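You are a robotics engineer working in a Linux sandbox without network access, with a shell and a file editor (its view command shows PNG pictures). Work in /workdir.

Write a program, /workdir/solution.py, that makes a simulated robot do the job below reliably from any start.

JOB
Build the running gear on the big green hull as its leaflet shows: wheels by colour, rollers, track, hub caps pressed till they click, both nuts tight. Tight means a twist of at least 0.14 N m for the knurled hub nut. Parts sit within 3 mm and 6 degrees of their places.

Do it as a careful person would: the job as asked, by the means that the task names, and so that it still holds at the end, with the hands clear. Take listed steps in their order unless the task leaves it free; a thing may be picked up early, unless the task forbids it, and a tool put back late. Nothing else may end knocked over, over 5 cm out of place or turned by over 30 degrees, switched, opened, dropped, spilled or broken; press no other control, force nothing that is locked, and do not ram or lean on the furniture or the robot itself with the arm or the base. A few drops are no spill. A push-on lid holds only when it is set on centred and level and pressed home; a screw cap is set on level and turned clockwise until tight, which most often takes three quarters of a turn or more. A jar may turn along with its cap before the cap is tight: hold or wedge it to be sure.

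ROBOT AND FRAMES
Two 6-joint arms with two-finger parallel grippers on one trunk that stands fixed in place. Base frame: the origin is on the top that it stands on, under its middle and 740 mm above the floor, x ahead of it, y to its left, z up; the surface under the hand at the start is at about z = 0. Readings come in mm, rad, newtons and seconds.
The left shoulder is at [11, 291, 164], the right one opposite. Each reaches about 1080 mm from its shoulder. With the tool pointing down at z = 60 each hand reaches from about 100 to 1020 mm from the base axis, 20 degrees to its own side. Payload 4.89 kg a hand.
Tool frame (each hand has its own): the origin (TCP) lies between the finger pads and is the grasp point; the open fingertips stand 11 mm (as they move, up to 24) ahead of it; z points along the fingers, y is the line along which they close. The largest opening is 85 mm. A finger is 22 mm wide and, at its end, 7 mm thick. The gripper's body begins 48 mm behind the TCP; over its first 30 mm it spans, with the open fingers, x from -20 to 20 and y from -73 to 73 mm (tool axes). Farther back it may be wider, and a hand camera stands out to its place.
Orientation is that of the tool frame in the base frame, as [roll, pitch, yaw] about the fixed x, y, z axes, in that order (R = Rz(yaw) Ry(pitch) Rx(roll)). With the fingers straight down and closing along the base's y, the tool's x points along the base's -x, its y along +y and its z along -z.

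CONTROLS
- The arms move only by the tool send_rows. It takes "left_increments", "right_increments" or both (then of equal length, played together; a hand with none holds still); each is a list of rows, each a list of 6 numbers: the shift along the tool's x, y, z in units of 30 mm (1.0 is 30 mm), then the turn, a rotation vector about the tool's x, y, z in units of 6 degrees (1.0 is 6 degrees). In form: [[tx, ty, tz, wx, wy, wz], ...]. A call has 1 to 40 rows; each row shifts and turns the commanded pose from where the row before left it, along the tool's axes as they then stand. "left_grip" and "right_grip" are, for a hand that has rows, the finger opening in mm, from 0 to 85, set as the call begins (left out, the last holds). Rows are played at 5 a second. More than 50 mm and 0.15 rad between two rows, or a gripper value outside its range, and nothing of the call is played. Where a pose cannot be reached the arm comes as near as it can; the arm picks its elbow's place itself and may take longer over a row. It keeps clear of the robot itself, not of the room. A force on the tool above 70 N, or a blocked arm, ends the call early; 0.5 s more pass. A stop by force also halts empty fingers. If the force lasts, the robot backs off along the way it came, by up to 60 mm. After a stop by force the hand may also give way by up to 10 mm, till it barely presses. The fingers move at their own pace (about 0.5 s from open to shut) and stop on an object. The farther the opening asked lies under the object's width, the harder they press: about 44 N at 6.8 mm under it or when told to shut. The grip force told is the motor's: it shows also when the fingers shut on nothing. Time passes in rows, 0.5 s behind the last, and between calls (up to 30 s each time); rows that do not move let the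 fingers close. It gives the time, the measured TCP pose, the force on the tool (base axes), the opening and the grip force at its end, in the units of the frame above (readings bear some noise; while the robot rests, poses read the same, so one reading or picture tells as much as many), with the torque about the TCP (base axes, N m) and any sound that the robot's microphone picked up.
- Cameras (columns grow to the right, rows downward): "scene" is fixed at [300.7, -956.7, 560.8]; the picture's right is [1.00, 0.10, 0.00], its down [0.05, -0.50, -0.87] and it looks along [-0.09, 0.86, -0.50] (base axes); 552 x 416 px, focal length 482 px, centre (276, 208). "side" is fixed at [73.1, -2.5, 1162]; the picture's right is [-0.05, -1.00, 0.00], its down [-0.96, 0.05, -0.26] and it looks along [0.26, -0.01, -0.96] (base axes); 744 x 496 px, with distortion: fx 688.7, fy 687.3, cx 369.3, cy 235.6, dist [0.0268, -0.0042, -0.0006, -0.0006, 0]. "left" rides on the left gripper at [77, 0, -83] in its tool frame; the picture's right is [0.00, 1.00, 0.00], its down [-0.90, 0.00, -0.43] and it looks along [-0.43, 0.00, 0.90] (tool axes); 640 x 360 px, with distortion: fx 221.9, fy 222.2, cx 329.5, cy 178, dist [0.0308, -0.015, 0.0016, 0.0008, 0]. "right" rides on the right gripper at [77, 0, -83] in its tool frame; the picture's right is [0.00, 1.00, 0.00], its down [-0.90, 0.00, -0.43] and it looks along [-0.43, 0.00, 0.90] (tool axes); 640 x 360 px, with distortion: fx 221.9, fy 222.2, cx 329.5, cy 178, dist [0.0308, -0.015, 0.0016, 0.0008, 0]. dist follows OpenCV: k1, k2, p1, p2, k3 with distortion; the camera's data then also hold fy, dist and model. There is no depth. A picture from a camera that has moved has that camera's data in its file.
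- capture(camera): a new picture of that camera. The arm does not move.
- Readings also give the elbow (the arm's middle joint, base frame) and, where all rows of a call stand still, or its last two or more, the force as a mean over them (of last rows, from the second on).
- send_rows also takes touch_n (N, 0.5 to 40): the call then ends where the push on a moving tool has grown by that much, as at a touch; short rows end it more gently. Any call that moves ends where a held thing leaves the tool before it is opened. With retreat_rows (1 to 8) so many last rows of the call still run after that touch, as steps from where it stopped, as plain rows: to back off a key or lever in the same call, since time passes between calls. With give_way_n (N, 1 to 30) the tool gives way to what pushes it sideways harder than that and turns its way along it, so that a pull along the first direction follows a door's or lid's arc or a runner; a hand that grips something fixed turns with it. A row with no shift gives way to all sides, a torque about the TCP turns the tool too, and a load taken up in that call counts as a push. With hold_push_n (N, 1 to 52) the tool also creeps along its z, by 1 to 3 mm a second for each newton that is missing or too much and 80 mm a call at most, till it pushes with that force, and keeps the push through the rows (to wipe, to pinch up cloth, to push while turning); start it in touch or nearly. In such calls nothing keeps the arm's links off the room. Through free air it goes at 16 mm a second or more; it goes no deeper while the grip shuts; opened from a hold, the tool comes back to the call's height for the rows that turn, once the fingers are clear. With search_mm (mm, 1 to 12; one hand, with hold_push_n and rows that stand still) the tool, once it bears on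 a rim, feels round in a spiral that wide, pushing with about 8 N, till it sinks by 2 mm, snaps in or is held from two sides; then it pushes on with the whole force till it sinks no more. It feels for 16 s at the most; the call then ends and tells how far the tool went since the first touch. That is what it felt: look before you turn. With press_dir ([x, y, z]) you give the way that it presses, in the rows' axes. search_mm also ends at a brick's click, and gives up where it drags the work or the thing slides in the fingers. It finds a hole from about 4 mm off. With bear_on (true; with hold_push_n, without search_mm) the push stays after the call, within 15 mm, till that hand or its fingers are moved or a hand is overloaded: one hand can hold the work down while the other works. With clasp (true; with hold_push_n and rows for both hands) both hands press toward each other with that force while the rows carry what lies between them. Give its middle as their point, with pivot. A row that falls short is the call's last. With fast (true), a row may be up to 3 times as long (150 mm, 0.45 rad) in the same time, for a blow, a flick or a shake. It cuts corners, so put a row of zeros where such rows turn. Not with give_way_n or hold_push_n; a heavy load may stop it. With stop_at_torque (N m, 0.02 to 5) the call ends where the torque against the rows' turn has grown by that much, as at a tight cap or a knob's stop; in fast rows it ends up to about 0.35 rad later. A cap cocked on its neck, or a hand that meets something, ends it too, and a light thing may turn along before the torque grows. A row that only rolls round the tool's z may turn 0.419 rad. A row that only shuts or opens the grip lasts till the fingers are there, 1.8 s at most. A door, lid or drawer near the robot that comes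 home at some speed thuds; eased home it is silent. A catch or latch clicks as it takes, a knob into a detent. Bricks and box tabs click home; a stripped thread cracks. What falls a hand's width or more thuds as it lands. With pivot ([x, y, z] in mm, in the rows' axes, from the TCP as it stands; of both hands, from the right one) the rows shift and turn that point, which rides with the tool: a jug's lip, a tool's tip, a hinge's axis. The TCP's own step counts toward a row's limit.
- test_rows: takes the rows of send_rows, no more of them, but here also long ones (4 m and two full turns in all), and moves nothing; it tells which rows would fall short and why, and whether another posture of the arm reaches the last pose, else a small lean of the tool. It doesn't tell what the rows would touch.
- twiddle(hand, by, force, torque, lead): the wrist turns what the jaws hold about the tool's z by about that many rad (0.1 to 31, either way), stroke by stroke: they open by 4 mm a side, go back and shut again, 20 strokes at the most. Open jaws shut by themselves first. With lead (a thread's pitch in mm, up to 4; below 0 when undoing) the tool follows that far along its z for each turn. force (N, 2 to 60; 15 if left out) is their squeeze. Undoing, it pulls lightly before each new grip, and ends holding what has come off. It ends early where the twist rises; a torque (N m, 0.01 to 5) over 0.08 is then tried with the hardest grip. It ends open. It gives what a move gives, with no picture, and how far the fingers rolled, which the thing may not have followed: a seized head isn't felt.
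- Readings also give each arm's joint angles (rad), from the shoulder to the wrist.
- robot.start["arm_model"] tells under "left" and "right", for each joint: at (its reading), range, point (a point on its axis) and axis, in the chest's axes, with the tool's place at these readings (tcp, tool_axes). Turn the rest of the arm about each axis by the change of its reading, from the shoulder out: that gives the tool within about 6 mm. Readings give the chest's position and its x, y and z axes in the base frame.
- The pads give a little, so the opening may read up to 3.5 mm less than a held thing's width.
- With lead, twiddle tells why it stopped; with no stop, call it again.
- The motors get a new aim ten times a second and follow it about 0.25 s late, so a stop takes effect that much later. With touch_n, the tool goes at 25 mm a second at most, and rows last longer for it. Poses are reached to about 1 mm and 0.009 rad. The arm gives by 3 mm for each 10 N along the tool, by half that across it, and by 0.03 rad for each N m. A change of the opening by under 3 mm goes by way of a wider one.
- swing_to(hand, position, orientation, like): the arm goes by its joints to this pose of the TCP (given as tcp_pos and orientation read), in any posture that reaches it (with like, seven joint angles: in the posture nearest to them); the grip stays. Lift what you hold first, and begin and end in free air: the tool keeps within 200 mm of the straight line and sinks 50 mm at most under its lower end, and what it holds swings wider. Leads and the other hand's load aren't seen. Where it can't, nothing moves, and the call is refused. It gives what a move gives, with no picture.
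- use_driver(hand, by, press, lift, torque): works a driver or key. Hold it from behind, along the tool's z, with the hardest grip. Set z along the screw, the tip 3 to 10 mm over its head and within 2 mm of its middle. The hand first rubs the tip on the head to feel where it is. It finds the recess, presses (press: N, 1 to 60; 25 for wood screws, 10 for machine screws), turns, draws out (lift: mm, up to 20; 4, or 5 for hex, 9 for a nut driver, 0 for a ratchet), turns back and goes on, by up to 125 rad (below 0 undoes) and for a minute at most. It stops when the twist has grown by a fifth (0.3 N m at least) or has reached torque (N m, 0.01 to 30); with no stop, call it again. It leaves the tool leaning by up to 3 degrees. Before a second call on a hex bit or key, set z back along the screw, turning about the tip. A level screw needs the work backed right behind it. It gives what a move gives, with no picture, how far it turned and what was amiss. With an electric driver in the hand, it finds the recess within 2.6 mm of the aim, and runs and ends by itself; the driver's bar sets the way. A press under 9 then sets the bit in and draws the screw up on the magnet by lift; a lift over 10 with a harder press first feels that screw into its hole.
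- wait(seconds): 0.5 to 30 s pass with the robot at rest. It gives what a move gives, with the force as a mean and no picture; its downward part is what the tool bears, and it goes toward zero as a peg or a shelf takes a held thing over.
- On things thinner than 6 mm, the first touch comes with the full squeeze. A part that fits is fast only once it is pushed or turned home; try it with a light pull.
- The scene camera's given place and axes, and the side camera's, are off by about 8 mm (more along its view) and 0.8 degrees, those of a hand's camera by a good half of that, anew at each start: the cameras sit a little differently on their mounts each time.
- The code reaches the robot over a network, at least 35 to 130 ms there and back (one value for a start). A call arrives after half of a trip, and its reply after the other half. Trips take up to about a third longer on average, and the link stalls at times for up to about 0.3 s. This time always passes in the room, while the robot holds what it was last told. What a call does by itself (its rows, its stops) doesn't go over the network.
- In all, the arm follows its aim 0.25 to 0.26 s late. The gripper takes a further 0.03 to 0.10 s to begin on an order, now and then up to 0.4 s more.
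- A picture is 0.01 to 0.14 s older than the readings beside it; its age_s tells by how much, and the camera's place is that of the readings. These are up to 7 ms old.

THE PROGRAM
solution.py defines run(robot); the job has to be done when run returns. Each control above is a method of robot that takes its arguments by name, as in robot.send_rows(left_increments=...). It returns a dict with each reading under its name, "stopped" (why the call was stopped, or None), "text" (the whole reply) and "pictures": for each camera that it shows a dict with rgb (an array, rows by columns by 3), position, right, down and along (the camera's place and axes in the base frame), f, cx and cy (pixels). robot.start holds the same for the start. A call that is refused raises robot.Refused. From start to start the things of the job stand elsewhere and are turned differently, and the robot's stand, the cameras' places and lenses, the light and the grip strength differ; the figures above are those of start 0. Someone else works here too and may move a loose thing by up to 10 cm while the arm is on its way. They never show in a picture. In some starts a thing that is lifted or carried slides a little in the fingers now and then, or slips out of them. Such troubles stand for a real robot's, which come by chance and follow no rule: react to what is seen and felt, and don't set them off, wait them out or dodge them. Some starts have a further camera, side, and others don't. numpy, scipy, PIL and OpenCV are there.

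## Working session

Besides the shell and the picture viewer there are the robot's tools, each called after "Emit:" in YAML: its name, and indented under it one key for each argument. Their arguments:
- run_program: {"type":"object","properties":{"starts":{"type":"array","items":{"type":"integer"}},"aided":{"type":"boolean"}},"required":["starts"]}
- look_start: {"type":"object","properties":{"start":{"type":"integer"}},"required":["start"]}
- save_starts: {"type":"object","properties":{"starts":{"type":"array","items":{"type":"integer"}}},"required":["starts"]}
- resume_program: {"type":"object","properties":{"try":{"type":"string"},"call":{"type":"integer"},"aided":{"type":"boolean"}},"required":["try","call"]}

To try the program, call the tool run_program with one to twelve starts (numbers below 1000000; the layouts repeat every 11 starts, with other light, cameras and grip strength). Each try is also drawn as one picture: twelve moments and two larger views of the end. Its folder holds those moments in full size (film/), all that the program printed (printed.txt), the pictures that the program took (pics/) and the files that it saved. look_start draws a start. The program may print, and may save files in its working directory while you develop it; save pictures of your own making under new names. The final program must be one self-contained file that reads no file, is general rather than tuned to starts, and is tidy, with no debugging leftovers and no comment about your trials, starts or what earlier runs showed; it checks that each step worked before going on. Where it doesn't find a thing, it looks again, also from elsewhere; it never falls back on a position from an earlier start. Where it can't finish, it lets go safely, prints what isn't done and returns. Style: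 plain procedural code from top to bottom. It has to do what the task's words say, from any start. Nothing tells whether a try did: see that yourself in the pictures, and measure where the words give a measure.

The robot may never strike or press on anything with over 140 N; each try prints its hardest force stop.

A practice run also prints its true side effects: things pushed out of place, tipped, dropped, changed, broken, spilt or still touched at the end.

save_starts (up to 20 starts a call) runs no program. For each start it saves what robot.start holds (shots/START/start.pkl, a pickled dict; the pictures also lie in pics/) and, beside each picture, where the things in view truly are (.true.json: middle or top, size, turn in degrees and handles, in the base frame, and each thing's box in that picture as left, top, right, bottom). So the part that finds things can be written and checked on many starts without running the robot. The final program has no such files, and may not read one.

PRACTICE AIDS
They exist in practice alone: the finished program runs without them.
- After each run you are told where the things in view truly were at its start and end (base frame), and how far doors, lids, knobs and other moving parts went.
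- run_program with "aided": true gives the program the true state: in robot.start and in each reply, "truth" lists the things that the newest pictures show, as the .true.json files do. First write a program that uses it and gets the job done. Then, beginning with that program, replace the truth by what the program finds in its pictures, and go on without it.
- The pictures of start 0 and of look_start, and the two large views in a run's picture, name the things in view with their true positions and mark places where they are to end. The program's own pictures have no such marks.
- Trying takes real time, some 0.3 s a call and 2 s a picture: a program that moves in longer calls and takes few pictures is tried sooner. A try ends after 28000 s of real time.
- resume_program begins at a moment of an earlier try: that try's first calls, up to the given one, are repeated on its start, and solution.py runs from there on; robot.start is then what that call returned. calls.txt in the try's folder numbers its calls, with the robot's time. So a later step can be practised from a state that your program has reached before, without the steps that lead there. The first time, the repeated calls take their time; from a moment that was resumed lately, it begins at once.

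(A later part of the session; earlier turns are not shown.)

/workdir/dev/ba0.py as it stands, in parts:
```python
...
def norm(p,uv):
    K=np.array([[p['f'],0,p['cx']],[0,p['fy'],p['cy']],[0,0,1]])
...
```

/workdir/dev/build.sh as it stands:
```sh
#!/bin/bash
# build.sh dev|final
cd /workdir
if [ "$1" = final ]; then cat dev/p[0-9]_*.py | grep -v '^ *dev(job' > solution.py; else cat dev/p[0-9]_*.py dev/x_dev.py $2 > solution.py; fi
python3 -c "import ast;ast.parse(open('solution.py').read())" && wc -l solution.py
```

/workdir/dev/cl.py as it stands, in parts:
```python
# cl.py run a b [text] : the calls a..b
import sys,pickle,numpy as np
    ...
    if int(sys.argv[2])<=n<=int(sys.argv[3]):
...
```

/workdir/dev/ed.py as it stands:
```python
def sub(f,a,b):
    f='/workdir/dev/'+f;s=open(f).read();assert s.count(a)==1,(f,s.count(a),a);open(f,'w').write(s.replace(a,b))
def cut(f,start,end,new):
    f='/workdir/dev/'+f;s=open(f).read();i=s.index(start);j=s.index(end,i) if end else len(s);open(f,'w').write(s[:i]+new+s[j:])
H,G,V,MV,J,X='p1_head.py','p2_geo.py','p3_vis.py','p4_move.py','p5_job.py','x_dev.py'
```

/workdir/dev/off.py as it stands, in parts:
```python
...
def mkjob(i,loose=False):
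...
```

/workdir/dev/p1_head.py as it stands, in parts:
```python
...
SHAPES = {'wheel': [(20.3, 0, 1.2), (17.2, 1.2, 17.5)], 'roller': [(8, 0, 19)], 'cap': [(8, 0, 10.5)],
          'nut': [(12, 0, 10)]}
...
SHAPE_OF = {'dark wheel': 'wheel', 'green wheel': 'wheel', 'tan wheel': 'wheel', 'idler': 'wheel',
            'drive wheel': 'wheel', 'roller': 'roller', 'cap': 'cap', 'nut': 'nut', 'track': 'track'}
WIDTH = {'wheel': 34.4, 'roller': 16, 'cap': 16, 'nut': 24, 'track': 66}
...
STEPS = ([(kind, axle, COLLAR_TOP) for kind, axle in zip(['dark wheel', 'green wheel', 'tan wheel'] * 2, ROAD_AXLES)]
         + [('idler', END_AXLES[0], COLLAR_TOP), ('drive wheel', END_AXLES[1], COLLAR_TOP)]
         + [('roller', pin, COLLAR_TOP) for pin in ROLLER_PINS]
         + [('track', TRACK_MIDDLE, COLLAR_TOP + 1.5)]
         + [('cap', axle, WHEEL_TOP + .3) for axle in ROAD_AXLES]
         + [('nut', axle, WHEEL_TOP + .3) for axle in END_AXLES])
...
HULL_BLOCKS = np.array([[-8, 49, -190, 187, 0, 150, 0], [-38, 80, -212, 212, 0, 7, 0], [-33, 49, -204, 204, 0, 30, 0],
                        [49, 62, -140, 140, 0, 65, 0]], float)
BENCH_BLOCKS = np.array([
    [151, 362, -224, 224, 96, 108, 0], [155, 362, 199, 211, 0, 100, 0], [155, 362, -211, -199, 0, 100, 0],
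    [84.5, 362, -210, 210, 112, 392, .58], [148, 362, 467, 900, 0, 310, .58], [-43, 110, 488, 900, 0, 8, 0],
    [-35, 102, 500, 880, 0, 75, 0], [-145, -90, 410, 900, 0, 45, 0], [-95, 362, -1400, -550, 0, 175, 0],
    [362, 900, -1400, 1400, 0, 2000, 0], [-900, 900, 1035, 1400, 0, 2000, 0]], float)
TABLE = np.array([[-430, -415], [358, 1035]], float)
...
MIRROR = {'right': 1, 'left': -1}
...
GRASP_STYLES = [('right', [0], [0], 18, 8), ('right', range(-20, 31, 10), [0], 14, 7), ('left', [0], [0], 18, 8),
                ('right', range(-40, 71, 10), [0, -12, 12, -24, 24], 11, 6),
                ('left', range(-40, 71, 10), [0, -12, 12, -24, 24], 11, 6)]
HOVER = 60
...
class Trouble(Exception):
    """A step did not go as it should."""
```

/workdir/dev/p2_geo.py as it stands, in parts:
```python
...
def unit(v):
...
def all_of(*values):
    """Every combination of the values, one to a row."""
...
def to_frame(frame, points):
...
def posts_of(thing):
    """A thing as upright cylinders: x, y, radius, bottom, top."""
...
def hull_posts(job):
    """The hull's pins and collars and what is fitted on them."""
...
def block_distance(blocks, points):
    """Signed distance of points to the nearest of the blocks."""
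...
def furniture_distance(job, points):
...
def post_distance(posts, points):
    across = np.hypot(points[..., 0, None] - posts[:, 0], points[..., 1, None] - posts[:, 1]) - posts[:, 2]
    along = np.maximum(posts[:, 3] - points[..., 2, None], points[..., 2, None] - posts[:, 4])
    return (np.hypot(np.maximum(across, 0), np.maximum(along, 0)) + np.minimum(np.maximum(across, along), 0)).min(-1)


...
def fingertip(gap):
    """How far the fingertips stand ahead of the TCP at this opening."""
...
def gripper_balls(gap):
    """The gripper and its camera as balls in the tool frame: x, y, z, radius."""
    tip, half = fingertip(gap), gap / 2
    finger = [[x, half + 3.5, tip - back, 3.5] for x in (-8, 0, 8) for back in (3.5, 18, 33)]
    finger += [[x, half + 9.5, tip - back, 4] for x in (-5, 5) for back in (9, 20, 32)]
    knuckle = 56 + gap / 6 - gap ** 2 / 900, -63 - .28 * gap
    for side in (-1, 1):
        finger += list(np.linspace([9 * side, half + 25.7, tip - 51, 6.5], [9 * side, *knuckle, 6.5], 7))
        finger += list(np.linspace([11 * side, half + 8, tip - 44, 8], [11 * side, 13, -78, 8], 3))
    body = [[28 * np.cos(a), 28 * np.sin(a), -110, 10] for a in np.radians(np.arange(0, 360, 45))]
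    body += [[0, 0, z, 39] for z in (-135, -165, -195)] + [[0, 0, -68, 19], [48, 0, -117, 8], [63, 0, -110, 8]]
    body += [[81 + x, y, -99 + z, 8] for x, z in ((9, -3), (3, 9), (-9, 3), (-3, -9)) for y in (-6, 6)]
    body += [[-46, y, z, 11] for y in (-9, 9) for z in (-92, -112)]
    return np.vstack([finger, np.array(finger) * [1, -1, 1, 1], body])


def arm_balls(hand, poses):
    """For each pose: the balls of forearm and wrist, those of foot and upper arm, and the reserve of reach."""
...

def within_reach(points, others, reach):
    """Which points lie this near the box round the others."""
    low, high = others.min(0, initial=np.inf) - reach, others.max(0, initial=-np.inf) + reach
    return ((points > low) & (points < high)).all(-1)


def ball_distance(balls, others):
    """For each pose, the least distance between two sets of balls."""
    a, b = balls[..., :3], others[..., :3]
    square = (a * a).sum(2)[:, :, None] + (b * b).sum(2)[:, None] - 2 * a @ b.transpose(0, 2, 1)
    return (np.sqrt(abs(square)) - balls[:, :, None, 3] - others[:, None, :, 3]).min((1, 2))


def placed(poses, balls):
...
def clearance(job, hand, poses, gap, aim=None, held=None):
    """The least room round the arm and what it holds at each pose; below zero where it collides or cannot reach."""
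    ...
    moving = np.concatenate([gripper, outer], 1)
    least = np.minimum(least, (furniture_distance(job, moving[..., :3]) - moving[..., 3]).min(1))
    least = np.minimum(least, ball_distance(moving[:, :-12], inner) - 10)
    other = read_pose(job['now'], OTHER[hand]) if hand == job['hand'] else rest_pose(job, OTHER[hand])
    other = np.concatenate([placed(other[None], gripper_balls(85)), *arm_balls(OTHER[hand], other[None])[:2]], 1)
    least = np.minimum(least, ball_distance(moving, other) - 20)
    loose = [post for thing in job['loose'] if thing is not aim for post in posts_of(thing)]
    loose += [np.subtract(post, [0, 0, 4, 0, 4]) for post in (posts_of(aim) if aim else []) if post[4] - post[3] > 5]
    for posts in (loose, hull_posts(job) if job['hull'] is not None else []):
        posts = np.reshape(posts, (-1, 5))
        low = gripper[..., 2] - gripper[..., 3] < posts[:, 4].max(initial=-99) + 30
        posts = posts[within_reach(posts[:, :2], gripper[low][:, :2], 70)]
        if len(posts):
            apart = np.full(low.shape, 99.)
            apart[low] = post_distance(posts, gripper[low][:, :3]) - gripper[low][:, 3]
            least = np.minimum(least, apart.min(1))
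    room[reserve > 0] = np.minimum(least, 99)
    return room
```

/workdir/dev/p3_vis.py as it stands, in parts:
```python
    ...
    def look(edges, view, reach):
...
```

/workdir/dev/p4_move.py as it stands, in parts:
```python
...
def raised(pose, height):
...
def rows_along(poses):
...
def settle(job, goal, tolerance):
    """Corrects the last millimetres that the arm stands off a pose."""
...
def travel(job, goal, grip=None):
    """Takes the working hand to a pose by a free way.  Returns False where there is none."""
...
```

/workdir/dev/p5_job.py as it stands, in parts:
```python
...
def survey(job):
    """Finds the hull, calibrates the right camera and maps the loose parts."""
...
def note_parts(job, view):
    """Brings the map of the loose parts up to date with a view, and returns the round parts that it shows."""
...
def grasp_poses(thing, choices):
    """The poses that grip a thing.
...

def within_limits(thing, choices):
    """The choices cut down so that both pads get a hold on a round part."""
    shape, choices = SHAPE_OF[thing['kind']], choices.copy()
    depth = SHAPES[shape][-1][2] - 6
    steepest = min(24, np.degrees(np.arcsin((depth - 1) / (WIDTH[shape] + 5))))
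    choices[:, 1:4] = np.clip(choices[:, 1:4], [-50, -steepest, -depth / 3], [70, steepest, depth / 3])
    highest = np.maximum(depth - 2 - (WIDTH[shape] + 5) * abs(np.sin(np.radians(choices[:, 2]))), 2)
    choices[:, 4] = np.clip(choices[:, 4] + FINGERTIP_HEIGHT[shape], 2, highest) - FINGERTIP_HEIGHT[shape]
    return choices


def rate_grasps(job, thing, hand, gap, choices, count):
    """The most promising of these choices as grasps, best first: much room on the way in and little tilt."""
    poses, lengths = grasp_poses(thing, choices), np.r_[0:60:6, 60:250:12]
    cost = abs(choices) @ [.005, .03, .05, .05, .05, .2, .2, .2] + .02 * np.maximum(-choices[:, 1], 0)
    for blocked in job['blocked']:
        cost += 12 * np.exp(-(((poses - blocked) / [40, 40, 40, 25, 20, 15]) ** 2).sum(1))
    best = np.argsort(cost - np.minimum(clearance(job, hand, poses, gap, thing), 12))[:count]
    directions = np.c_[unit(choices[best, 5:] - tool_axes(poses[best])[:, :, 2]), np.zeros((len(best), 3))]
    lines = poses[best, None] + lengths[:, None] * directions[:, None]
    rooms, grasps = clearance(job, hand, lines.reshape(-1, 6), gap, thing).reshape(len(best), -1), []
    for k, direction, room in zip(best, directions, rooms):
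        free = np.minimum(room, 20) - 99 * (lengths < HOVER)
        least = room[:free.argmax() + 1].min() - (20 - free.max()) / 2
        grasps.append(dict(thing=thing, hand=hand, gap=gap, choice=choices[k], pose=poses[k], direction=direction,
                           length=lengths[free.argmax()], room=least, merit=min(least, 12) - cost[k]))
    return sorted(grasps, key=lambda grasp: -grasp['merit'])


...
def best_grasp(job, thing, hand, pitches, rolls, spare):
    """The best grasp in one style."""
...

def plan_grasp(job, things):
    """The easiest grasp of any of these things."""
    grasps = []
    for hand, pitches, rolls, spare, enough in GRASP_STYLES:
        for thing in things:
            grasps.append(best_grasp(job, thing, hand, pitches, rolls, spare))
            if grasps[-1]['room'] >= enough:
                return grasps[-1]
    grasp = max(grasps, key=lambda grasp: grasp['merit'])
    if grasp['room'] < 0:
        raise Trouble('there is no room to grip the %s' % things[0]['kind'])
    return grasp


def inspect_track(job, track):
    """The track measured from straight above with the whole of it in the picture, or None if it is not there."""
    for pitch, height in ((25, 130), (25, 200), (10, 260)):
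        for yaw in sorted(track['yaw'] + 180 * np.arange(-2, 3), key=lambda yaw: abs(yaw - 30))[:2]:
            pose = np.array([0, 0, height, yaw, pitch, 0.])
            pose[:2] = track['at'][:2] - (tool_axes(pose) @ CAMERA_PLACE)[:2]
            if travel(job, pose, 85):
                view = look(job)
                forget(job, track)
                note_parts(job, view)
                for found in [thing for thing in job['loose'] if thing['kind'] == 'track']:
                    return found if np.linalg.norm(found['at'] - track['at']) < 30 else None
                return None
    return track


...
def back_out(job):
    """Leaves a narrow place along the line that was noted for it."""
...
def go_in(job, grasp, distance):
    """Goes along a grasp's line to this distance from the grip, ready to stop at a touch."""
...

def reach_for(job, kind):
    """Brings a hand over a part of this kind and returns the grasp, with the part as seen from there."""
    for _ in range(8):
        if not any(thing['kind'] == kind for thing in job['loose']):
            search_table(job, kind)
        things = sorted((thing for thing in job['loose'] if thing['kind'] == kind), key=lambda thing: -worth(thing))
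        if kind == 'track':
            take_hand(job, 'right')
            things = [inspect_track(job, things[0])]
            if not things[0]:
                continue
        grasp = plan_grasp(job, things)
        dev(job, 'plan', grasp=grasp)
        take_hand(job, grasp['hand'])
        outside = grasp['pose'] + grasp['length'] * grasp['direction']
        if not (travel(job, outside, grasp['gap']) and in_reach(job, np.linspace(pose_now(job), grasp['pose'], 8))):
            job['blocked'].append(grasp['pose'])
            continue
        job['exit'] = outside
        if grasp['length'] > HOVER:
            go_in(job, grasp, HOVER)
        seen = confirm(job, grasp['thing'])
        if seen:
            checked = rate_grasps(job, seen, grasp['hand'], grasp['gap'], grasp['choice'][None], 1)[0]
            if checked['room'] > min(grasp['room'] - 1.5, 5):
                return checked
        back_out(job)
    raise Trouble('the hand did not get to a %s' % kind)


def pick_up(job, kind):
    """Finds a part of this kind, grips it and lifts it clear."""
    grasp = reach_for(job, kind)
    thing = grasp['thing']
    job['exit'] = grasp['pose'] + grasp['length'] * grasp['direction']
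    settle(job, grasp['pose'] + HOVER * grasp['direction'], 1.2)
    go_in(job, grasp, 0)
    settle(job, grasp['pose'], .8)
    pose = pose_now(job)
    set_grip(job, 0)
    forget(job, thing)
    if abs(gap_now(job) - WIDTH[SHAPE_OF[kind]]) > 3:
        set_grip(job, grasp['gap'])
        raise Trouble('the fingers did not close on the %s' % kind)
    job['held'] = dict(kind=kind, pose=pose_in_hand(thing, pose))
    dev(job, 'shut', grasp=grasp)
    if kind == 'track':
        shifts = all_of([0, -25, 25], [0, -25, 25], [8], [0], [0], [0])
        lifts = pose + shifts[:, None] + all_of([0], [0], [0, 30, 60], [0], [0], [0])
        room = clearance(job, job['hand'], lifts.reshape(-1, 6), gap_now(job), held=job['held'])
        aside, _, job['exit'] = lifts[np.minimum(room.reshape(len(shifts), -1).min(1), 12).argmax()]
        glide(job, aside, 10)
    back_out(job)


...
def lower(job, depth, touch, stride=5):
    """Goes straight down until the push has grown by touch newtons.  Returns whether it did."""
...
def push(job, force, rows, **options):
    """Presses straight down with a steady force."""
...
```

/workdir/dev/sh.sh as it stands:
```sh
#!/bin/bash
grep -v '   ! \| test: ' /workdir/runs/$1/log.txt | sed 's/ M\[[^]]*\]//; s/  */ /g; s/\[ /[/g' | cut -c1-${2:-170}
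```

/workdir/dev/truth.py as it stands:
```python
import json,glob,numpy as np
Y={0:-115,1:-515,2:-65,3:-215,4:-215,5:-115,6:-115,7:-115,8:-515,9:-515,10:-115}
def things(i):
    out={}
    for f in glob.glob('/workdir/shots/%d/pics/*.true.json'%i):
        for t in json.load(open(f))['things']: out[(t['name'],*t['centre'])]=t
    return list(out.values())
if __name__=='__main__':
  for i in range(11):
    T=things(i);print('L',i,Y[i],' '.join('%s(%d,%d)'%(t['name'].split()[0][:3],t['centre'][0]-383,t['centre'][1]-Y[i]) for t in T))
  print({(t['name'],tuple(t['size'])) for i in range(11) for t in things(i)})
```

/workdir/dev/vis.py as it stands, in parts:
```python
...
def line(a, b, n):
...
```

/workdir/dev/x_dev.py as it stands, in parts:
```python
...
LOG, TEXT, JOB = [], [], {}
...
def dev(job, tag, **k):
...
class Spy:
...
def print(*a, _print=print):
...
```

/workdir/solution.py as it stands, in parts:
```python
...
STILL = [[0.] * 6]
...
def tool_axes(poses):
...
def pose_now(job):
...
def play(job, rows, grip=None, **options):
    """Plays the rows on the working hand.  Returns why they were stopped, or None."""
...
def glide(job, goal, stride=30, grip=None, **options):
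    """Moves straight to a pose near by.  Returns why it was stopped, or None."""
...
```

```bash
cd /workdir; cp runs/014_start0/solution.py solution.py; python3 - <<'E'
s=open('/workdir/solution.py').read()
s=s.replace("""        play(job, STILL * 8, hold_push_n=3, press_dir=(np.array(d, float) @ tool_axes(pose_now(job))).tolist())
""","""        if glide(job, pose_now(job) + np.r_[d, 0, 0, 0] * 50, 3, touch_n=4):
            play(job, STILL * 4, hold_push_n=3, press_dir=(np.array(d, float) @ tool_axes(pose_now(job))).tolist())
""").replace("reach + 22","reach + 18")
open('/workdir/solution.py','w').write(s)
E
```

```text
(no output)
```

Emit:
run_program:
  starts: [0]
  aided: true

```text
start 0: the program ran to its end; ended at 443 s after 250 calls; force stops 0; side effects: none; picture: runs/015_start0/film.png
truly, at the start (base frame, mm): road wheel middle [337.0, 326.0, 10.0], turned -165.0 degrees; road wheel middle [140.0, 126.0, 10.0], turned -51.0 degrees; road wheel middle [432.0, 238.0, 10.0], turned 128.0 degrees; road wheel middle [507.0, 42.0, 10.0], turned 69.0 degrees; road wheel middle [318.0, 162.0, 10.0], turned -13.0 degrees; road wheel middle [165.0, 268.0, 10.0], turned 171.0 degrees; idler wheel middle [445.0, 160.0, 10.0], turned 135.0 degrees; toothed drive wheel middle [591.0, 237.0, 10.0], turned -69.0 degrees; return roller middle [480.0, -253.0, 10.0], turned -127.0 degrees; return roller middle [448.0, -438.0, 10.0], turned 99.0 degrees; return roller middle [433.0, -383.0, 10.0], turned 131.0 degrees; moulded track middle [226.0, -117.0, 9.0], turned -78.0 degrees; hub cap middle [182.0, -340.0, 6.0], turned -177.0 degrees; hub cap middle [231.0, -378.0, 6.0], turned -57.0 degrees; hub cap middle [270.0, -403.0,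 6.0], turned -145.0 degrees; hub cap middle [312.0, -361.0, 6.0], turned -91.0 degrees
truly, at the end (base frame, mm): road wheel middle [337.0, 326.0, 10.0], turned -165.0 degrees; road wheel middle [140.0, 126.0, 10.0], turned -51.0 degrees; road wheel middle [432.0, 238.0, 10.0], turned 128.0 degrees; road wheel middle [507.0, 42.0, 10.0], turned 69.0 degrees; road wheel middle [318.0, 162.0, 10.0], turned -13.0 degrees; road wheel middle [165.0, 268.0, 10.0], turned 171.0 degrees; idler wheel middle [445.0, 160.0, 10.0], turned 135.0 degrees; toothed drive wheel middle [591.0, 237.0, 10.0], turned -69.0 degrees; return roller middle [480.0, -253.0, 10.0], turned -127.0 degrees; return roller middle [448.0, -438.0, 10.0], turned 99.0 degrees; return roller middle [433.0, -383.0, 10.0], turned 131.0 degrees; moulded track middle [226.0, -117.0, 9.0], turned -78.0 degrees; hub cap middle [182.0, -340.0, 6.0], turned -177.0 degrees; hub cap middle [231.0, -378.0, 6.0], turned -57.0 degrees; hub cap middle [270.0, -403.0, 6.0], turned -145.0 degrees; hub cap middle [312.0, -361.0, 6.0], turned -91.0 degrees
```

```bash
cd /workdir; sed -E 's/\[[^]]*\] \[/[/' runs/015_start0/probe.txt; dev/build.sh dev
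```

```text
top 159.46364791498326 [-0.1, 0.1, 2.8]
yaw 0 gap 0 depth 4 model 7.0 y+666 -2.9 diff -9.9 [-0.9, 3.2, 1.6] [0.07, 0.01, -0.04]
yaw 0 gap 0 depth 11 model 13.5 y+666 3.4 diff -10.1 [0.3, 4.4, 0.9] [0.04, -0.01, 0.02]
yaw 0 gap 0 depth 18 model 13.5 y+666 3.7 diff -9.8 [-0.4, 2.5, 1.3] [0.04, 0.0, 0.03]
yaw 0 gap 0 depth 27 model 13.5 y+666 3.7 diff -9.8 [0.3, 3.9, -1.2] [0.02, 0.02, 0.02]
yaw 0 gap 0 depth 34 model 13.5 y+666 4.1 diff -9.4 [-0.4, 3.4, 0.6] [-0.05, -0.01, 0.0]
yaw 0 gap 0 depth 42 model 15.7 y+666 12.0 diff -3.7 [-0.8, 3.8, 3.0] [-0.14, 0.02, -0.04]
yaw 0 gap 0 depth 51 model 34.9 y+666 24.4 diff -10.5 [-1.2, 3.2, 1.1] [-0.12, -0.04, 0.02]
yaw 0 gap 0 depth 69 model 49.9 y+666 38.4 diff -11.5 [-1.0, 3.7, 0.5] [-0.19, 0.01, -0.04]
yaw 0 gap 0 depth 94 model 62.5 y+666 51.7 diff -10.8 [-1.1, 3.4, -0.1] [-0.22, 0.01, -0.03]
yaw 0 gap 0 depth 131 model 62.5 y+666 51.8 diff -10.7 [1.5, 3.6, -1.1] [-0.18, 0.1, 0.12]
yaw 0 gap 33 depth 9 model 30.0 y+666 20.1 diff -9.9 [-0.9, 2.8, 1.0] [-0.01, -0.03, 0.0]
yaw 0 gap 32 depth 27 model 30.0 y+666 20.8 diff -9.2 [-1.4, 3.5, 0.5] [-0.02, 0.02, 0.0]
yaw 0 gap 32 depth 41 model 32.2 y+666 26.9 diff -5.3 [-0.5, 3.8, 3.0] [-0.18, 0.0, -0.05]
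yaw 0 gap 32 depth 53 model 48.7 y+666 40.7 diff -8.0 [0.0, 4.3, 2.6] [-0.25, 0.02, -0.07]
yaw 0 gap 33 depth 70 model 56.8 y+666 47.2 diff -9.6 [1.2, 4.0, 0.7] [-0.2, -0.02, -0.03]
yaw 0 gap 33 depth 100 model 66.8 y+666 56.5 diff -10.3 [0.5, 3.0, -0.9] [-0.18, 0.03, -0.02]
yaw -90 gap 33 depth 10 model 11.5 y+666 2.0 diff -9.5 [0.3, 3.9, 1.1] [0.06, -0.05, 0.04]
yaw -90 gap 33 depth 25 model 11.5 y+666 2.0 diff -9.5 [-1.0, 3.9, 0.8] [-0.01, 0.01, 0.01]
yaw -90 gap 33 depth 36 model 11.5 y+666 2.1 diff -9.4 [0.1, 3.4, 0.5] [0.03, -0.01, -0.06]
yaw -90 gap 33 depth 47 model 19.0 y+666 5.6 diff -13.4 [0.3, 3.3, -0.4] [-0.07, 0.02, -0.04]
yaw -90 gap 33 depth 69 model 19.0 y+666 7.8 diff -11.2 [-0.1, 3.8, -1.4] [-0.1, 0.0, 0.0]
yaw -90 gap 33 depth 90 model 19.0 y+666 9.7 diff -9.3 [-1.2, 2.9, 0.9] [-0.23, -0.01, 0.02]
yaw -90 gap 33 depth 106 model 49.5 y+666 17.8 diff -31.7 [0.2, -0.6, -0.9] [-0.02, 0.0, -0.01]
yaw -90 gap 33 depth 120 model 57.0 y+666 42.8 diff -14.2 [-0.7, 2.8, -0.8] [-0.2, -0.02, 0.0]
yaw -90 gap 33 depth 141 model 57.0 y+666 44.0 diff -13.0 [-1.1, 3.2, -0.3] [-0.17, 0.0, -0.02]
yaw -90 gap 33 depth 166 model 57.0 y+666 43.2 diff -13.8 [1.0, 2.4, -0.3] [-0.24, -0.01, 0.02]
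yaw -90 gap 33 depth 191 model 57.0 y+666 43.7 diff -13.3 [-0.2, 3.3, -1.1] [-0.27, -0.02, -0.01]
yaw 90 gap 33 depth 90 model 19.0 y+666 9.9 diff -9.1 [-0.6, 3.9, -0.1] [-0.21, 0.0, 0.02]
yaw 90 gap 33 depth 99 model 19.0 y+666 10.0 diff -9.0 [-1.0, 4.6, -0.8] [-0.29, -0.04, -0.02]
yaw 90 gap 33 depth 111 model 91.2 y+666 79.4 diff -11.8 [0.5, 3.8, -0.9] [-0.29, 0.01, -0.03]
yaw 90 gap 33 depth 120 model 95.9 y+666 82.5 diff -13.4 [-0.1, 2.9, -0.3] [-0.29, 0.0, 0.01]
yaw 90 gap 33 depth 141 model 98.0 y+666 87.2 diff -10.8 [-0.2, 2.4, -0.3] [-0.24, 0.04, 0.01]
yaw 90 gap 33 depth 170 model 98.0 y+666 87.2 diff -10.8 [-0.6, 2.3, -2.2] [-0.2, 0.0, -0.02]
yaw 60 gap 33 depth 26 model 21.3 y+666 12.2 diff -9.1 [-0.3, 3.4, 0.5] [0.02, -0.02, 0.03]
yaw 60 gap 33 depth 51 model 35.4 y+666 25.9 diff -9.5 [-0.3, 3.6, 1.1] [-0.18, -0.1, 0.13]
yaw 60 gap 33 depth 100 model 44.4 y+666 34.2 diff -10.2 [-1.1, 1.7, 0.4] [-0.15, -0.04, 0.06]
yaw 60 gap 33 depth 142 model 88.9 y+666 79.8 diff -9.1 [1.6, 3.2, -0.6] [-0.27, 0.1, -0.03]
yaw 45 gap 33 depth 27 model 25.9 y+666 17.0 diff -8.9 [-0.5, 3.5, 0.5] [-0.03, 0.0, 0.05]
yaw 45 gap 33 depth 53 model 42.7 y+666 34.3 diff -8.4 [-0.4, 3.7, 0.8] [-0.14, -0.02, 0.02]
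yaw 45 gap 33 depth 102 model 55.5 y+666 46.1 diff -9.4 [-0.3, 2.5, -0.3] [-0.23, -0.06, 0.1]
yaw 45 gap 33 depth 140 model 75.9 y+666 67.0 diff -8.9 [1.1, 3.1, -0.4] [-0.24, 0.04, -0.12]
yaw 30 gap 33 depth 100 model 63.2 y+666 53.7 diff -9.5 [0.0, 3.2, 0.3] [-0.21, -0.02, 0.07]
yaw 30 gap 33 depth 141 model 63.2 y+666 54.1 diff -9.1 [0.4, 2.6, -0.6] [-0.21, -0.04, 0.02]
yaw -45 gap 33 depth 100 model 55.5 y+666 46.0 diff -9.5 [-0.1, 3.3, 0.8] [-0.23, 0.05, -0.09]
yaw -45 gap 33 depth 140 model 55.5 y+666 45.5 diff -10.0 [1.0, 2.9, -0.7] [-0.16, 0.0, -0.09]
yaw -45 gap 33 depth 191 model 55.5 y+666 45.7 diff -9.8 [0.8, 2.8, 0.1] [-0.18, -0.01, -0.08]
1600 solution.py
```

```bash
cd /workdir
python3 - <<'E'
exec(open('/workdir/dev/ed.py').read())
sub(G,"""        finger += list(np.linspace([9 * side, half + 25.7, tip - 51, 6.5], [9 * side, *knuckle, 6.5], 7))
        finger += list(np.linspace([11 * side, half + 8, tip - 44, 8], [11 * side, 13, -78, 8], 3))
""","""        finger += [[8 * side, half + 16, tip - 46, 6.5]]
        finger += list(np.linspace([9 * side, half + 26.2, tip - 51, 7], [9 * side, *knuckle, 6.5], 7))
        finger += list(np.linspace([9 * side, half + 8, tip - 46, 7], [12 * side, 13, -78, 8], 3))
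""")
sub(G,"[[81 + x, y, -99 + z, 8] for x, z in ((9, -3), (3, 9), (-9, 3), (-3, -9)) for y in (-6, 6)]","[[81 + x, y, -100 + z, 7] for x, z in ((9.5, -3), (3, 9), (-9, 3), (-3, -9)) for y in (-9, 0, 9)]")
sub(G,"[[-46, y, z, 11] for y in (-9, 9) for z in (-92, -112)]","[[-44, y, z, 10] for y in (-9, 9) for z in (-95, -112)]")
sub(G,"""    for posts in (loose, hull_posts(job) if job['hull'] is not None else []):
        posts = np.reshape(posts, (-1, 5))
        low = gripper[..., 2] - gripper[..., 3] < posts[:, 4].max(initial=-99) + 30
        posts = posts[within_reach(posts[:, :2], gripper[low][:, :2], 70)]
        if len(posts):
            apart = np.full(low.shape, 99.)
            apart[low] = post_distance(posts, gripper[low][:, :3]) - gripper[low][:, 3]
            least = np.minimum(least, apart.min(1))
""","""    for posts in (loose, hull_posts(job) if job['hull'] is not None else []):
        posts = np.reshape(posts, (-1, 5))
        near = near_posts(posts, moving)
        if near.any():
            posts = posts[within_reach(posts[:, :2], moving[near][:, :2], 90)]
            apart = np.full(near.shape, 99.)
            apart[near] = post_distance(posts, moving[near][:, :3]) - moving[near][:, 3]
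            least = np.minimum(least, apart.min(1))
""")
cut(G,"def within_reach","def ball_distance",'''def within_reach(points, others, reach):
    """Which points lie this near the box round the others."""
    low, high = others.min(0, initial=np.inf) - reach, others.max(0, initial=-np.inf) + reach
    return ((points > low) & (points < high)).all(-1)


''')
sub(G,"        near = near_posts(posts, moving)\n","        near = within_reach(moving[..., :3], posts[:, [0, 1, 4]], moving[..., 3:] + [45, 45, 30])\n")
sub(G,"""    return (np.hypot(np.maximum(across, 0), np.maximum(along, 0)) + np.minimum(np.maximum(across, along), 0)).min(-1)""","""    outside = np.hypot(np.maximum(across, 0), np.maximum(along, 0))
    return (outside + np.minimum(np.maximum(across, along), 0)).min(-1, initial=99)""")
sub(H,"[-95, 362, -1400, -550, 0, 175, 0]","[-95, 362, -1400, -558, 0, 163, 0]")
E
cat > dev/t45.py <<'E'
exec(open('/workdir/dev/off.py').read())
from multiprocessing import Pool
def one(a):
    n,kind,p,spare=a
    job=mkjob(1);job['fitted']=STEPS[:n];th=dict(kind=kind,at=np.array([383+p[0],-515+p[1],0]));job['loose']=[th];gap=WIDTH[kind]+spare
    ch=within_limits(th,all_of(np.arange(-180,250,12),np.arange(-48,75,12),[-6,6],[0],[0],[0],[0],[0]))
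    f=lambda c:clearance(job,'right',grasp_poses(th,c),gap,th)
    r=f(ch);seen=[];out=[];rng=np.random.default_rng(0)
    for k in np.argsort(-r):
        if all(abs(ch[k,:2]-s).max()>25 for s in seen):
            seen.append(ch[k,:2]);c=ch[k]
            for s in (1,1,.7,.7,.5,.5,.3,.3,.2,.1):
                C=within_limits(th,np.vstack([c,c+s*rng.normal(0,[8,6,5,2,2,0,0,0],(80,8))]));q=f(C);c=C[q.argmax()]
            out.append((q.max().round(1),c[:5].round().tolist()))
        if len(seen)>9: break
    return str(a)+''.join('\n  %s %s'%o for o in sorted(out,reverse=True)[:4])
if __name__=='__main__': print('\n'.join(Pool(2).map(one,[(19,'nut',(124.7,-150.3),8),(0,'nut',(124.7,-150.3),8)],1)))
E
time python3 dev/t45.py
```

```text
(19, 'nut', (124.7, -150.3), 8)
  2.5 [27.0, -19.0, 6.0, -1.0, -0.0]
  -1.4 [-140.0, 29.0, -6.0, -1.0, -0.0]
  -2.6 [-117.0, 70.0, -6.0, 1.0, -0.0]
  -4.0 [102.0, -36.0, -2.0, -1.0, -0.0]
(0, 'nut', (124.7, -150.3), 8)
  2.5 [27.0, -19.0, 6.0, -1.0, -0.0]
  -1.4 [-140.0, 29.0, -6.0, -1.0, -0.0]
  -2.6 [-117.0, 70.0, -6.0, 1.0, -0.0]
  -3.8 [-80.0, 36.0, 2.0, -1.0, -0.0]
real	0m8.132s
user	0m13.245s
sys	0m0.743s
```

```bash
cd /workdir; python3 dev/cl.py 013_start23 163 172 150; echo; python3 dev/cl.py 013_start22 507 516 150; echo;  python3 dev/cl.py 012_start18 478 488 100; for s in 013_start23 013_start22 012_start18; do dev/sh.sh $s 150 | grep -A3 slipped; done
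```

```text
163 7 {'touch_n': 6} [ 149.  -182.9   30.5   -0.1   -0.1   -0. ] [0.3, 0.1, -0.2] 52.9  right joints allow a turn about the tool's z of: [2.269, -3.665]
164 3  [ 149.  -183.1   28.8   -0.1   -0.1   -0. ] [0.2, -0.2, 0.9] 52.9  right joints allow a turn about the tool's z of: [2.269, -3.665]
165 2 {'right_grip': 0.0} [ 149.2 -183.    28.9   -0.1   -0.1   -0. ] [0.0, -0.2, -0.2] 34.1  right joints allow a turn about the tool's z of: [2.269, -3.665]
167 6  [ 149.7 -183.2   89.7   -0.1   -0.1   -0. ] [-0.2, -0.7, -0.8] 34.1  right joints allow a turn about the tool's z of: [2.269, -3.665]
171 24  [ 378.  -364.4  281.4  -30.5    0.3   -0.2] [-0.5, 1.2, 0.4] 0.0 stopped in row 17 (right hand): the held thing left the tool; the comm right joints allow a turn about the tool's z of: [2.793, -3.316] | heard: thud

508 7 {'touch_n': 6} [ 518.  -443.9   26.5   -0.2    0.    -0.1] [0.5, -0.2, -0.8] 42.0  right joints allow a turn about the tool's z of: [3.316, -2.618]
509 2 {'right_grip': 0.0} [ 518.  -443.9   26.6    0.2   -0.1   -0.1] [-0.8, 0.5, 0.4] 24.0  right joints allow a turn about the tool's z of: [3.316, -2.618]
511 5  [ 518.1 -444.5   85.5   -0.3    0.4    0.2] [-0.8, 0.1, -0.7] 24.0  right joints allow a turn about the tool's z of: [3.316, -2.618]
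514 40  [399.7  57.3 229.5  11.    0.2   0.1] [-0.8, -0.1, -0.6] 0.0 stopped in row 23 (right hand): the held thing left the tool; the comm right joints allow a turn about the tool's z of: [2.443, -3.491] | heard: thud, thud
516 2 {'right_grip': 45.0} [399.8  57.4 229.5  11.    0.3   0.1] [-0.2, -0.3, 0.1] 45.3  right joints allow a turn about the tool's z of: [2.443, -3.491]

478 3  [ 280.7 -114.1   22.7   88.5    0.     0.3] [-0.6, 0.1, 0.5] 85.3  right joints allow a turn about the tool's z of: [4.014, -2.094]
479 3  [ 280.5 -114.1   22.7   88.5    0.    -0.2] [-0.6, 0.2, 0.5] 85.3  right joints allow a turn about the tool's z of: [4.014, -2.094]
480 2 {'right_grip': 0.0} [ 280.5 -114.1   22.9   88.5    0.    -0.2] [0.2, -0.5, 0.4] 65.9  right joints allow a turn about the tool's z of: [4.014, -2.094]
482 2  [ 280.5 -113.6   30.    88.5    0.    -0.2] [-0.9, 0.0, -0.4] 65.9  right joints allow a turn about the tool's z of: [4.014, -2.094]
483 6  [ 280.  -114.3   91.1   88.5   -0.2   -0.4] [0.2, -0.5, -0.2] 0.0 stopped in row 6 (right hand): the held thing left the tool; the comma right joints allow a turn about the tool's z of: [4.014, -2.094]
485 2  [ 281.1 -114.2   89.8   88.5   -0.2   -0.4] [-0.1, -0.2, 0.4] 0.0  right joints allow a turn about the tool's z of: [4.014, -2.094]
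486 2 {'right_grip': 45.0} [ 281.1 -114.2   89.8   88.5   -0.2   -0.4] [0.4, 0.0, -0.3] 45.4  right joints allow a turn about the tool's z of: [4.014, -2.094]
>>> Trying again: the green wheel slipped out of the fingers.
c171 t227 4 trouble F[-0.5, 1.2, 0.4] g0.0 thud
c174 t229 4 plan F[0.3, 0.0, -0.7] g45.2 kind=green at=[309.7 -261.2] ch=[0. 0. 0. 0. 0.] room=13.00 len=60 hand=r 
c184 t244 4 green wheel shut F[0.4, 0.7, -0.5] g34.6 kind=green at=[309.4 -261.5] ch=[0. 0. 0. 0. 0.] room=13.00 len=60 hand=r 
>>> Trying again: the nut slipped out of the fingers.
c514 t805 17 trouble F[-0.8, -0.1, -0.6] g0.0 thud, thud
c517 t806 17 plan F[-0.2, -0.3, 0.1] g45.3 kind=nut at=[510.2 -343.4] ch=[-120. 30. 0. 0. -0.] room=11.20 len=60 hand=r 
c531 t829 17 nut shut F[-0.5, 0.2, -0.7] g24.1 kind=nut at=[510.3 -342.7] ch=[-120. 30. 0. 0. -0.] room=11.20 len=60 hand=r 
>>> Trying again: the track slipped out of the fingers.
c483 t699 10 trouble F[0.2, -0.5, -0.2] g0.0 
c500 t722 10 plan F[0.0, -0.3, -0.4] g85.2 kind=track at=[279.1 -114.6] ch=[88. 0. 0. 0. 0.] room=12.54 len=132 hand=r 
c509 t741 10 track shut F[-0.2, -0.5, 0.7] g66.1 kind=track at=[279.1 -114.6] ch=[88. 0. 0. 0. 0.] room=12.54 len=132 hand=r 
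```

```bash
cd /workdir; python3 - <<'E'
exec(open('/workdir/dev/ed.py').read())
# --- hooks
sub(J,"""def within_limits(thing, choices):""",'''def hook_poses(thing, choices):
    """The poses that set the shut fingers behind a round part, and the directions in which they pull it."""
    radius, _, top = SHAPES[SHAPE_OF[thing['kind']]][-1]
    poses = np.c_[np.zeros((len(choices), 3)), choices[:, :3]]
    axes = tool_axes(poses)
    underside, along = -np.sign(axes[:, 2:, 1]) * axes[:, :, 1], axes[:, :, 2]
    pulls = unit(underside * [1, 1, 0])
    beside_rim = thing['at'] + [0, 0, top] - (radius + 4) * pulls - 13.5 * underside
    tip_height = 3 + abs(axes[:, 2, :2]) @ [11, 9]
    poses[:, :3] = beside_rim + along * ((tip_height - beside_rim[:, 2]) / along[:, 2] - fingertip(0))[:, None]
    return poses, np.c_[pulls, 0 * pulls]


def within_limits(thing, choices):''')
sub(J,'''    """The most promising of these choices as grasps, best first: much room on the way in and little tilt."""
    poses, lengths = grasp_poses(thing, choices), np.r_[0:60:6, 60:250:12]
''','''    """The most promising of these choices as grasps, best first: much room on the way in and little tilt.

    With no gap between the fingers they are hooks.
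    """
    poses, lengths = grasp_poses(thing, choices) if gap else hook_poses(thing, choices)[0], np.r_[0:60:6, 60:250:12]
''')
cut(J,"def plan_grasp","def inspect_track",'''def longest_pull(job, hook):
    """How far a hook can pull its part with room for both, and for the hand to leave."""
    thing, steps = hook['thing'], np.arange(0, 121, 10)
    rest = dict(job, loose=[other for other in job['loose'] if other is not thing])
    shifts = steps[:, None] * hook_poses(thing, hook['choice'][None])[1]
    places, radius = thing['at'] + shifts[:, :3] + [0, 0, 4], SHAPES[SHAPE_OF[thing['kind']]][0][0]
    posts = np.reshape([post for other in rest['loose'] for post in posts_of(other)], (-1, 5))
    apart = np.minimum(furniture_distance(job, places), post_distance(posts, places)) - radius
    on_table = to_frame(job['bench'], places)[:, 1] > TABLE[0, 1] + 30
    room = [clearance(rest, hook['hand'], hook['pose'] + shifts + out * hook['direction'], 0) for out in (0, 20, 40, 60)]
    free = np.minimum.accumulate((apart > min(apart[0], 4) - 1) & on_table & (room[0] > min(hook['room'], 5) - 1))
    return steps[free & (np.min(room, axis=0) > min(hook['room'], 5) - 1)].max(initial=0)


def plan_pull(job, thing):
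    """The hook that best pulls a part out of a narrow place, or None."""
    hooks, tried = [], []
    for hand in ('right', 'left'):
        choices = all_of(np.arange(-180, 250, 8) * MIRROR[hand], range(-36, 37, 12), [-50, -40, -25, 25, 40, 50],
                         [0], [0], [0], [0], [0])
        for hook in rate_grasps(job, thing, hand, 0, choices, 150):
            pull, length = hook_poses(thing, hook['choice'][None])[1][0], longest_pull(job, hook) * (hook['room'] > 1)
            if length > 10 and all(np.linalg.norm(length * pull - other) > 25 for other in tried):
                tried.append(length * pull)
                moved = dict(thing, at=thing['at'] + length * pull[:3])
                after = dict(job, loose=[moved if other is thing else other for other in job['loose']])
                gain = min(best_grasp(after, moved, *GRASP_STYLES[1][:4])['room'], 8) + min(hook['room'], 6)
                hooks.append(dict(hook, pull=length * pull, gain=gain))
                if gain > 12:
                    return hooks[-1]
    return max((hook for hook in hooks if hook['gain'] > -5), key=lambda hook: hook['gain'], default=None)


def plan_grasp(job, things):
    """The easiest grasp of any of these things; where all are too tight, a hook that pulls one of them out."""
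    grasps = []
    for hand, pitches, rolls, spare, enough in GRASP_STYLES:
        for thing in things:
            grasps.append(best_grasp(job, thing, hand, pitches, rolls, spare))
            if grasps[-1]['room'] >= enough:
                return grasps[-1]
    grasp = max(grasps, key=lambda grasp: grasp['merit'])
    for thing in things:
        hook = plan_pull(job, thing) if grasp['room'] < 3.5 and thing['kind'] != 'track' else None
        if hook and hook['room'] > grasp['room']:
            return hook
    if grasp['room'] < -1:
        raise Trouble('there is no room to grip the %s' % things[0]['kind'])
    return grasp


''')
sub(J,"""def reach_for(job, kind):""",'''def go_onto(job, grasp):
    """Goes the last stretch of a grasp's line."""
    job['exit'] = grasp['pose'] + grasp['length'] * grasp['direction']
    settle(job, grasp['pose'] + HOVER * grasp['direction'], 1.2)
    go_in(job, grasp, 0)
    settle(job, grasp['pose'], .8)


def pull_out(job, hook, pull):
    """Hooks the shut fingers behind a part and draws it over the table."""
    go_onto(job, hook)
    glide(job, hook['pose'] + pull, 10, touch_n=6)
    dev(job, 'pulled', pull=pull[:2], went=(pose_now(job) - hook['pose'])[:3])
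    went = np.clip((pose_now(job) - hook['pose']) @ unit(pull) - 4, 0, None) * unit(pull)
    hook['thing']['at'] = hook['thing']['at'] + went[:3]
    if np.linalg.norm(went - pull) > 8:
        job['blocked'].append(hook['pose'])
        glide(job, hook['pose'], 10)
    else:
        job['exit'] = hook['pose'] + pull + HOVER * hook['direction']
    back_out(job)
    note_parts(job, look(job))


def reach_for(job, kind):''')
sub(J,"""            if checked['room'] > min(grasp['room'] - 1.5, 5):
                return checked
""","""            if checked['room'] > min(grasp['room'] - 1.5, 5):
                if grasp['gap']:
                    return checked
                pull_out(job, checked, grasp['pull'])
""")
sub(J,"""    job['exit'] = grasp['pose'] + grasp['length'] * grasp['direction']
    settle(job, grasp['pose'] + HOVER * grasp['direction'], 1.2)
    go_in(job, grasp, 0)
    settle(job, grasp['pose'], .8)
    pose = pose_now(job)
""","""    go_onto(job, grasp)
    pose = pose_now(job)
""")
E
cat > dev/t46.py <<'E'
exec(open('/workdir/dev/off.py').read())
from multiprocessing import Pool
def one(a):
    i,kind,p=a
    job=mkjob(i);job['fitted']=STEPS[:19];th=dict(kind=kind,at=np.array([383+p[0],Y[i]+p[1],0.]));job['loose']=[th];t=time.time()
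    try: g=plan_grasp(job,[th])
    except Trouble: return '%s none %.0fs'%(a,time.time()-t)
    return '%s %s gap %d %s room %.1f len %d pull %s gain %s %.0fs'%(a,g['hand'],g['gap'],g['choice'][:3],g['room'],g['length'],g.get('pull',[0,0])[:2],g.get('gain'),time.time()-t)
if __name__=='__main__': print('\n'.join(Pool(2).map(one,[(1,'nut',(124.7,-150.3)),(0,'roller',(166,-170)),(0,'nut',(164,105)),(0,'nut',(110,-100)),(0,'tan wheel',(110,120)),(0,'cap',(140,-130)),(0,'roller',(100,-40)),(0,'nut',(150,-165))],1)))
E
time python3 dev/t46.py
```

```text
(1, 'nut', (124.7, -150.3)) right gap 35 [ 28.01 -18.83   4.02] room 0.8 len 120 pull [0, 0] gain None 34s
(0, 'roller', (166, -170)) none 53s
(0, 'nut', (164, 105)) none 56s
(0, 'nut', (110, -100)) none 52s
(0, 'tan wheel', (110, 120)) none 55s
(0, 'cap', (140, -130)) none 53s
(0, 'roller', (100, -40)) none 61s
(0, 'nut', (150, -165)) none 54s
real	3m32.804s
user	6m43.499s
sys	0m10.290s
```

```bash
cd /workdir; cat > dev/t47.py <<'E'
exec(open('/workdir/dev/off.py').read())
def detail(job,pose,gap,hand='right'):
    g=placed(pose[None],gripper_balls(gap))[0];o=arm_balls(hand,pose[None])[0][0];B=np.vstack([g,o]);loc=np.vstack([gripper_balls(gap),o*0]);out=[]
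    for nm,fr,bl in (('hull',job['hull'],HULL_BLOCKS),('bench',job['bench'],BENCH_BLOCKS)):
        for j,b in enumerate(bl):
            d=block_distance(b[None],to_frame(fr,B[:,:3]))-B[:,3];k=d.argmin()
            if d[k]<8: out.append('%s%d %.1f #%d %s'%(nm,j,d[k],k,loc[k].round()))
    return out
if __name__=='__main__':
  job=mkjob(1);job['fitted']=STEPS[:19];th=dict(kind='nut',at=np.array([383+124.7,-515-150.3,0.]));job['loose']=[th]
  ch=all_of(np.arange(-180,250,8),range(-36,37,12),[-50,-40,-25,25,40,50],[0],[0],[0],[0],[0])
  P,pl=hook_poses(th,ch);r=clearance(job,'right',P,0,th)
  for k in np.argsort(-r)[:6]: print(ch[k,:3],r[k].round(1),pl[k,:2],detail(job,P[k],0))
  for h in rate_grasps(job,th,'right',0,ch,150)[:6]: print(h['choice'][:3],h['room'],h['length'],longest_pull(job,h))
  for c in ([0,0,45],[0,0,-45]):
    p,pl=hook_poses(th,np.array([c],float));print(c,p,pl,clearance(job,'right',p,0,th),detail(job,p[0],0))
E
time python3 dev/t47.py
```

```text
[  4. -24.  50.] 8.5 [ 0.5  -0.87] []
[ 12. -24.  40.] 1.5 [ 0.51 -0.86] ['bench0 6.2 #100 [-44.  -9. -95.  10.]', 'bench3 1.5 #100 [-44.  -9. -95.  10.]']
[ 28. -24.  25.] 1.4 [ 0.63 -0.78] ['hull0 1.4 #33 [  9.  56. -63.   6.]', 'hull3 5.8 #29 [  9.  36. -39.   7.]']
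[ 36. -24.  25.] 0.1 [ 0.73 -0.69] ['hull0 0.1 #33 [  9.  56. -63.   6.]', 'hull3 6.0 #28 [  9.  31. -33.   7.]', 'bench2 4.3 #59 [ -9. -56. -63.   6.]', 'bench3 7.0 #100 [-44.  -9. -95.  10.]']
[ 12. -24.  50.] -0.6 [ 0.61 -0.79] ['bench0 -0.6 #100 [-44.  -9. -95.  10.]', 'bench2 3.9 #100 [-44.  -9. -95.  10.]', 'bench3 2.2 #102 [-44.   9. -95.  10.]']
[ 28. -36.  50.] -0.7 [ 0.89 -0.45] ['hull0 2.0 #33 [  9.  56. -63.   6.]', 'bench0 -0.7 #100 [-44.  -9. -95.  10.]', 'bench2 4.9 #58 [ -9. -51. -57.   7.]', 'bench3 6.9 #102 [-44.   9. -95.  10.]']
[  4. -24.  50.] 2.5433725474047595 84 40
[ 12. -24.  40.] 0.17958717215981324 108 0
[ 12. -24.  50.] -0.6352245194570383 72 0
[ 28. -36.  50.] -0.66404184746375 60 0
[ 36. -24.  25.] -2.780697440098882 120 10
[ 36. -36.  40.] -2.2693153687394556 60 0
[0, 0, 45] [[ 507.7  -646.71   26.5     0.      0.     45.  ]] [[-0. -1. -0. -0. -0. -0.]] [-15.75] ['hull0 -7.3 #93 [ 84.   9. -91.   7.]', 'bench0 -14.0 #102 [-44.   9. -95.  10.]', 'bench2 -15.8 #100 [-44.  -9. -95.  10.]', 'bench3 -10.1 #103 [ -44.    9. -112.   10.]']
[0, 0, -45] [[ 507.7  -683.89   26.5     0.      0.    -45.  ]] [[ 0.  1. -0.  0.  0. -0.]] [-53.86] ['hull0 -53.9 #106 [ 0. -0.  0.  0.]', 'bench0 -14.0 #100 [-44.  -9. -95.  10.]', 'bench3 -12.6 #82 [   0.    0. -135.   39.]']
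real	0m7.890s
user	0m6.977s
sys	0m1.088s
```

```bash
cd /workdir; cat > dev/e5.py <<'E'

def run(robot):
    job = dict(robot=Spy(robot), now=robot.start, hand='right', heard='', mounts={}, hull=None, bench=None, fitted=[], loose=[], held=None, exit=None, blocked=[])
    JOB.update(n=0, t0=0, real={}); out = open('probe.txt', 'w')
    P = lambda *a: out.write(' '.join(map(str, a)) + '\n')
    try:
        survey(job)
        for where, pitch, roll, force, pull in (((517, -444), 0, 0, 3, (0, 30)), ((517, -414), 55, 0, 3, (0, -30)), ((517, -444), 0, 40, 6, (0, 30)), ((270, -403), 45, 0, 3, (0, -30)),
                                                ((318, 162), 45, 0, 3, (-30, 0)), ((448, -438), 30, 0, 3, (0, -30)), ((433, -383), 0, 0, 2, (0, -30))):
            th = min(job['loose'], key=lambda t: np.linalg.norm(t['at'][:2] - where)); top = SHAPES[SHAPE_OF[th['kind']]][-1][2]
            ch = all_of(np.arange(-180, 200, 10), [pitch], [roll]); poses = np.c_[np.zeros((len(ch), 3)), ch]; ax = tool_axes(poses)
            low = -np.sign(np.round(ax[:, 2, :2], 3)) * [11, 7]
            poses[:, :3] = th['at'] + [0, 0, top + 12] - np.einsum('kij,kj->ki', ax, np.c_[low, np.full(len(ch), fingertip(0))])
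            room = np.minimum(clearance(job, 'right', raised(poses, -9), 0, th), clearance(job, 'right', raised(poses, -9) + [*pull, 0, 0, 0, 0], 0, th))
            k = (np.minimum(room, 20) - abs(ch[:, 0]) / 200).argmax(); pose = poses[k]
            if not travel(job, raised(pose, 40), 0): P('no way', th['kind'], room[k]); continue
            glide(job, pose, 10); settle(job, pose, .7); lower(job, 16, 3, 2); a = pose_now(job)
            push(job, force, rows_along(np.linspace(a, a + [*pull, 0, 0, 0, 0], 11)) + STILL * 2); b = pose_now(job); F = job['now']['right_ft_force']
            JOB['tag'] = 'drag'; look(job)
            glide(job, raised(b, 60), 10, grip=50); at = th['at'].copy(); JOB['tag'] = 'after'; parts = note_parts(job, look(job))
            P(th['kind'], pitch, roll, force, 'yaw', pose[3], 'touch', (a - pose)[2].round(1), 'hand', (b - a)[:3], F, [(p['kind'], p['at'] - at, round(p['match'], 2)) for p in parts if np.linalg.norm(p['at'] - at) < 50])
    except Exception:
        P(traceback.format_exc())
    out.close(); pickle.dump(LOG, open('log.pkl', 'wb')); pickle.dump(JOB.get('calls'), open('calls.pkl', 'wb'))
E
dev/build.sh dev dev/e5.py
```

```text
1702 solution.py
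```

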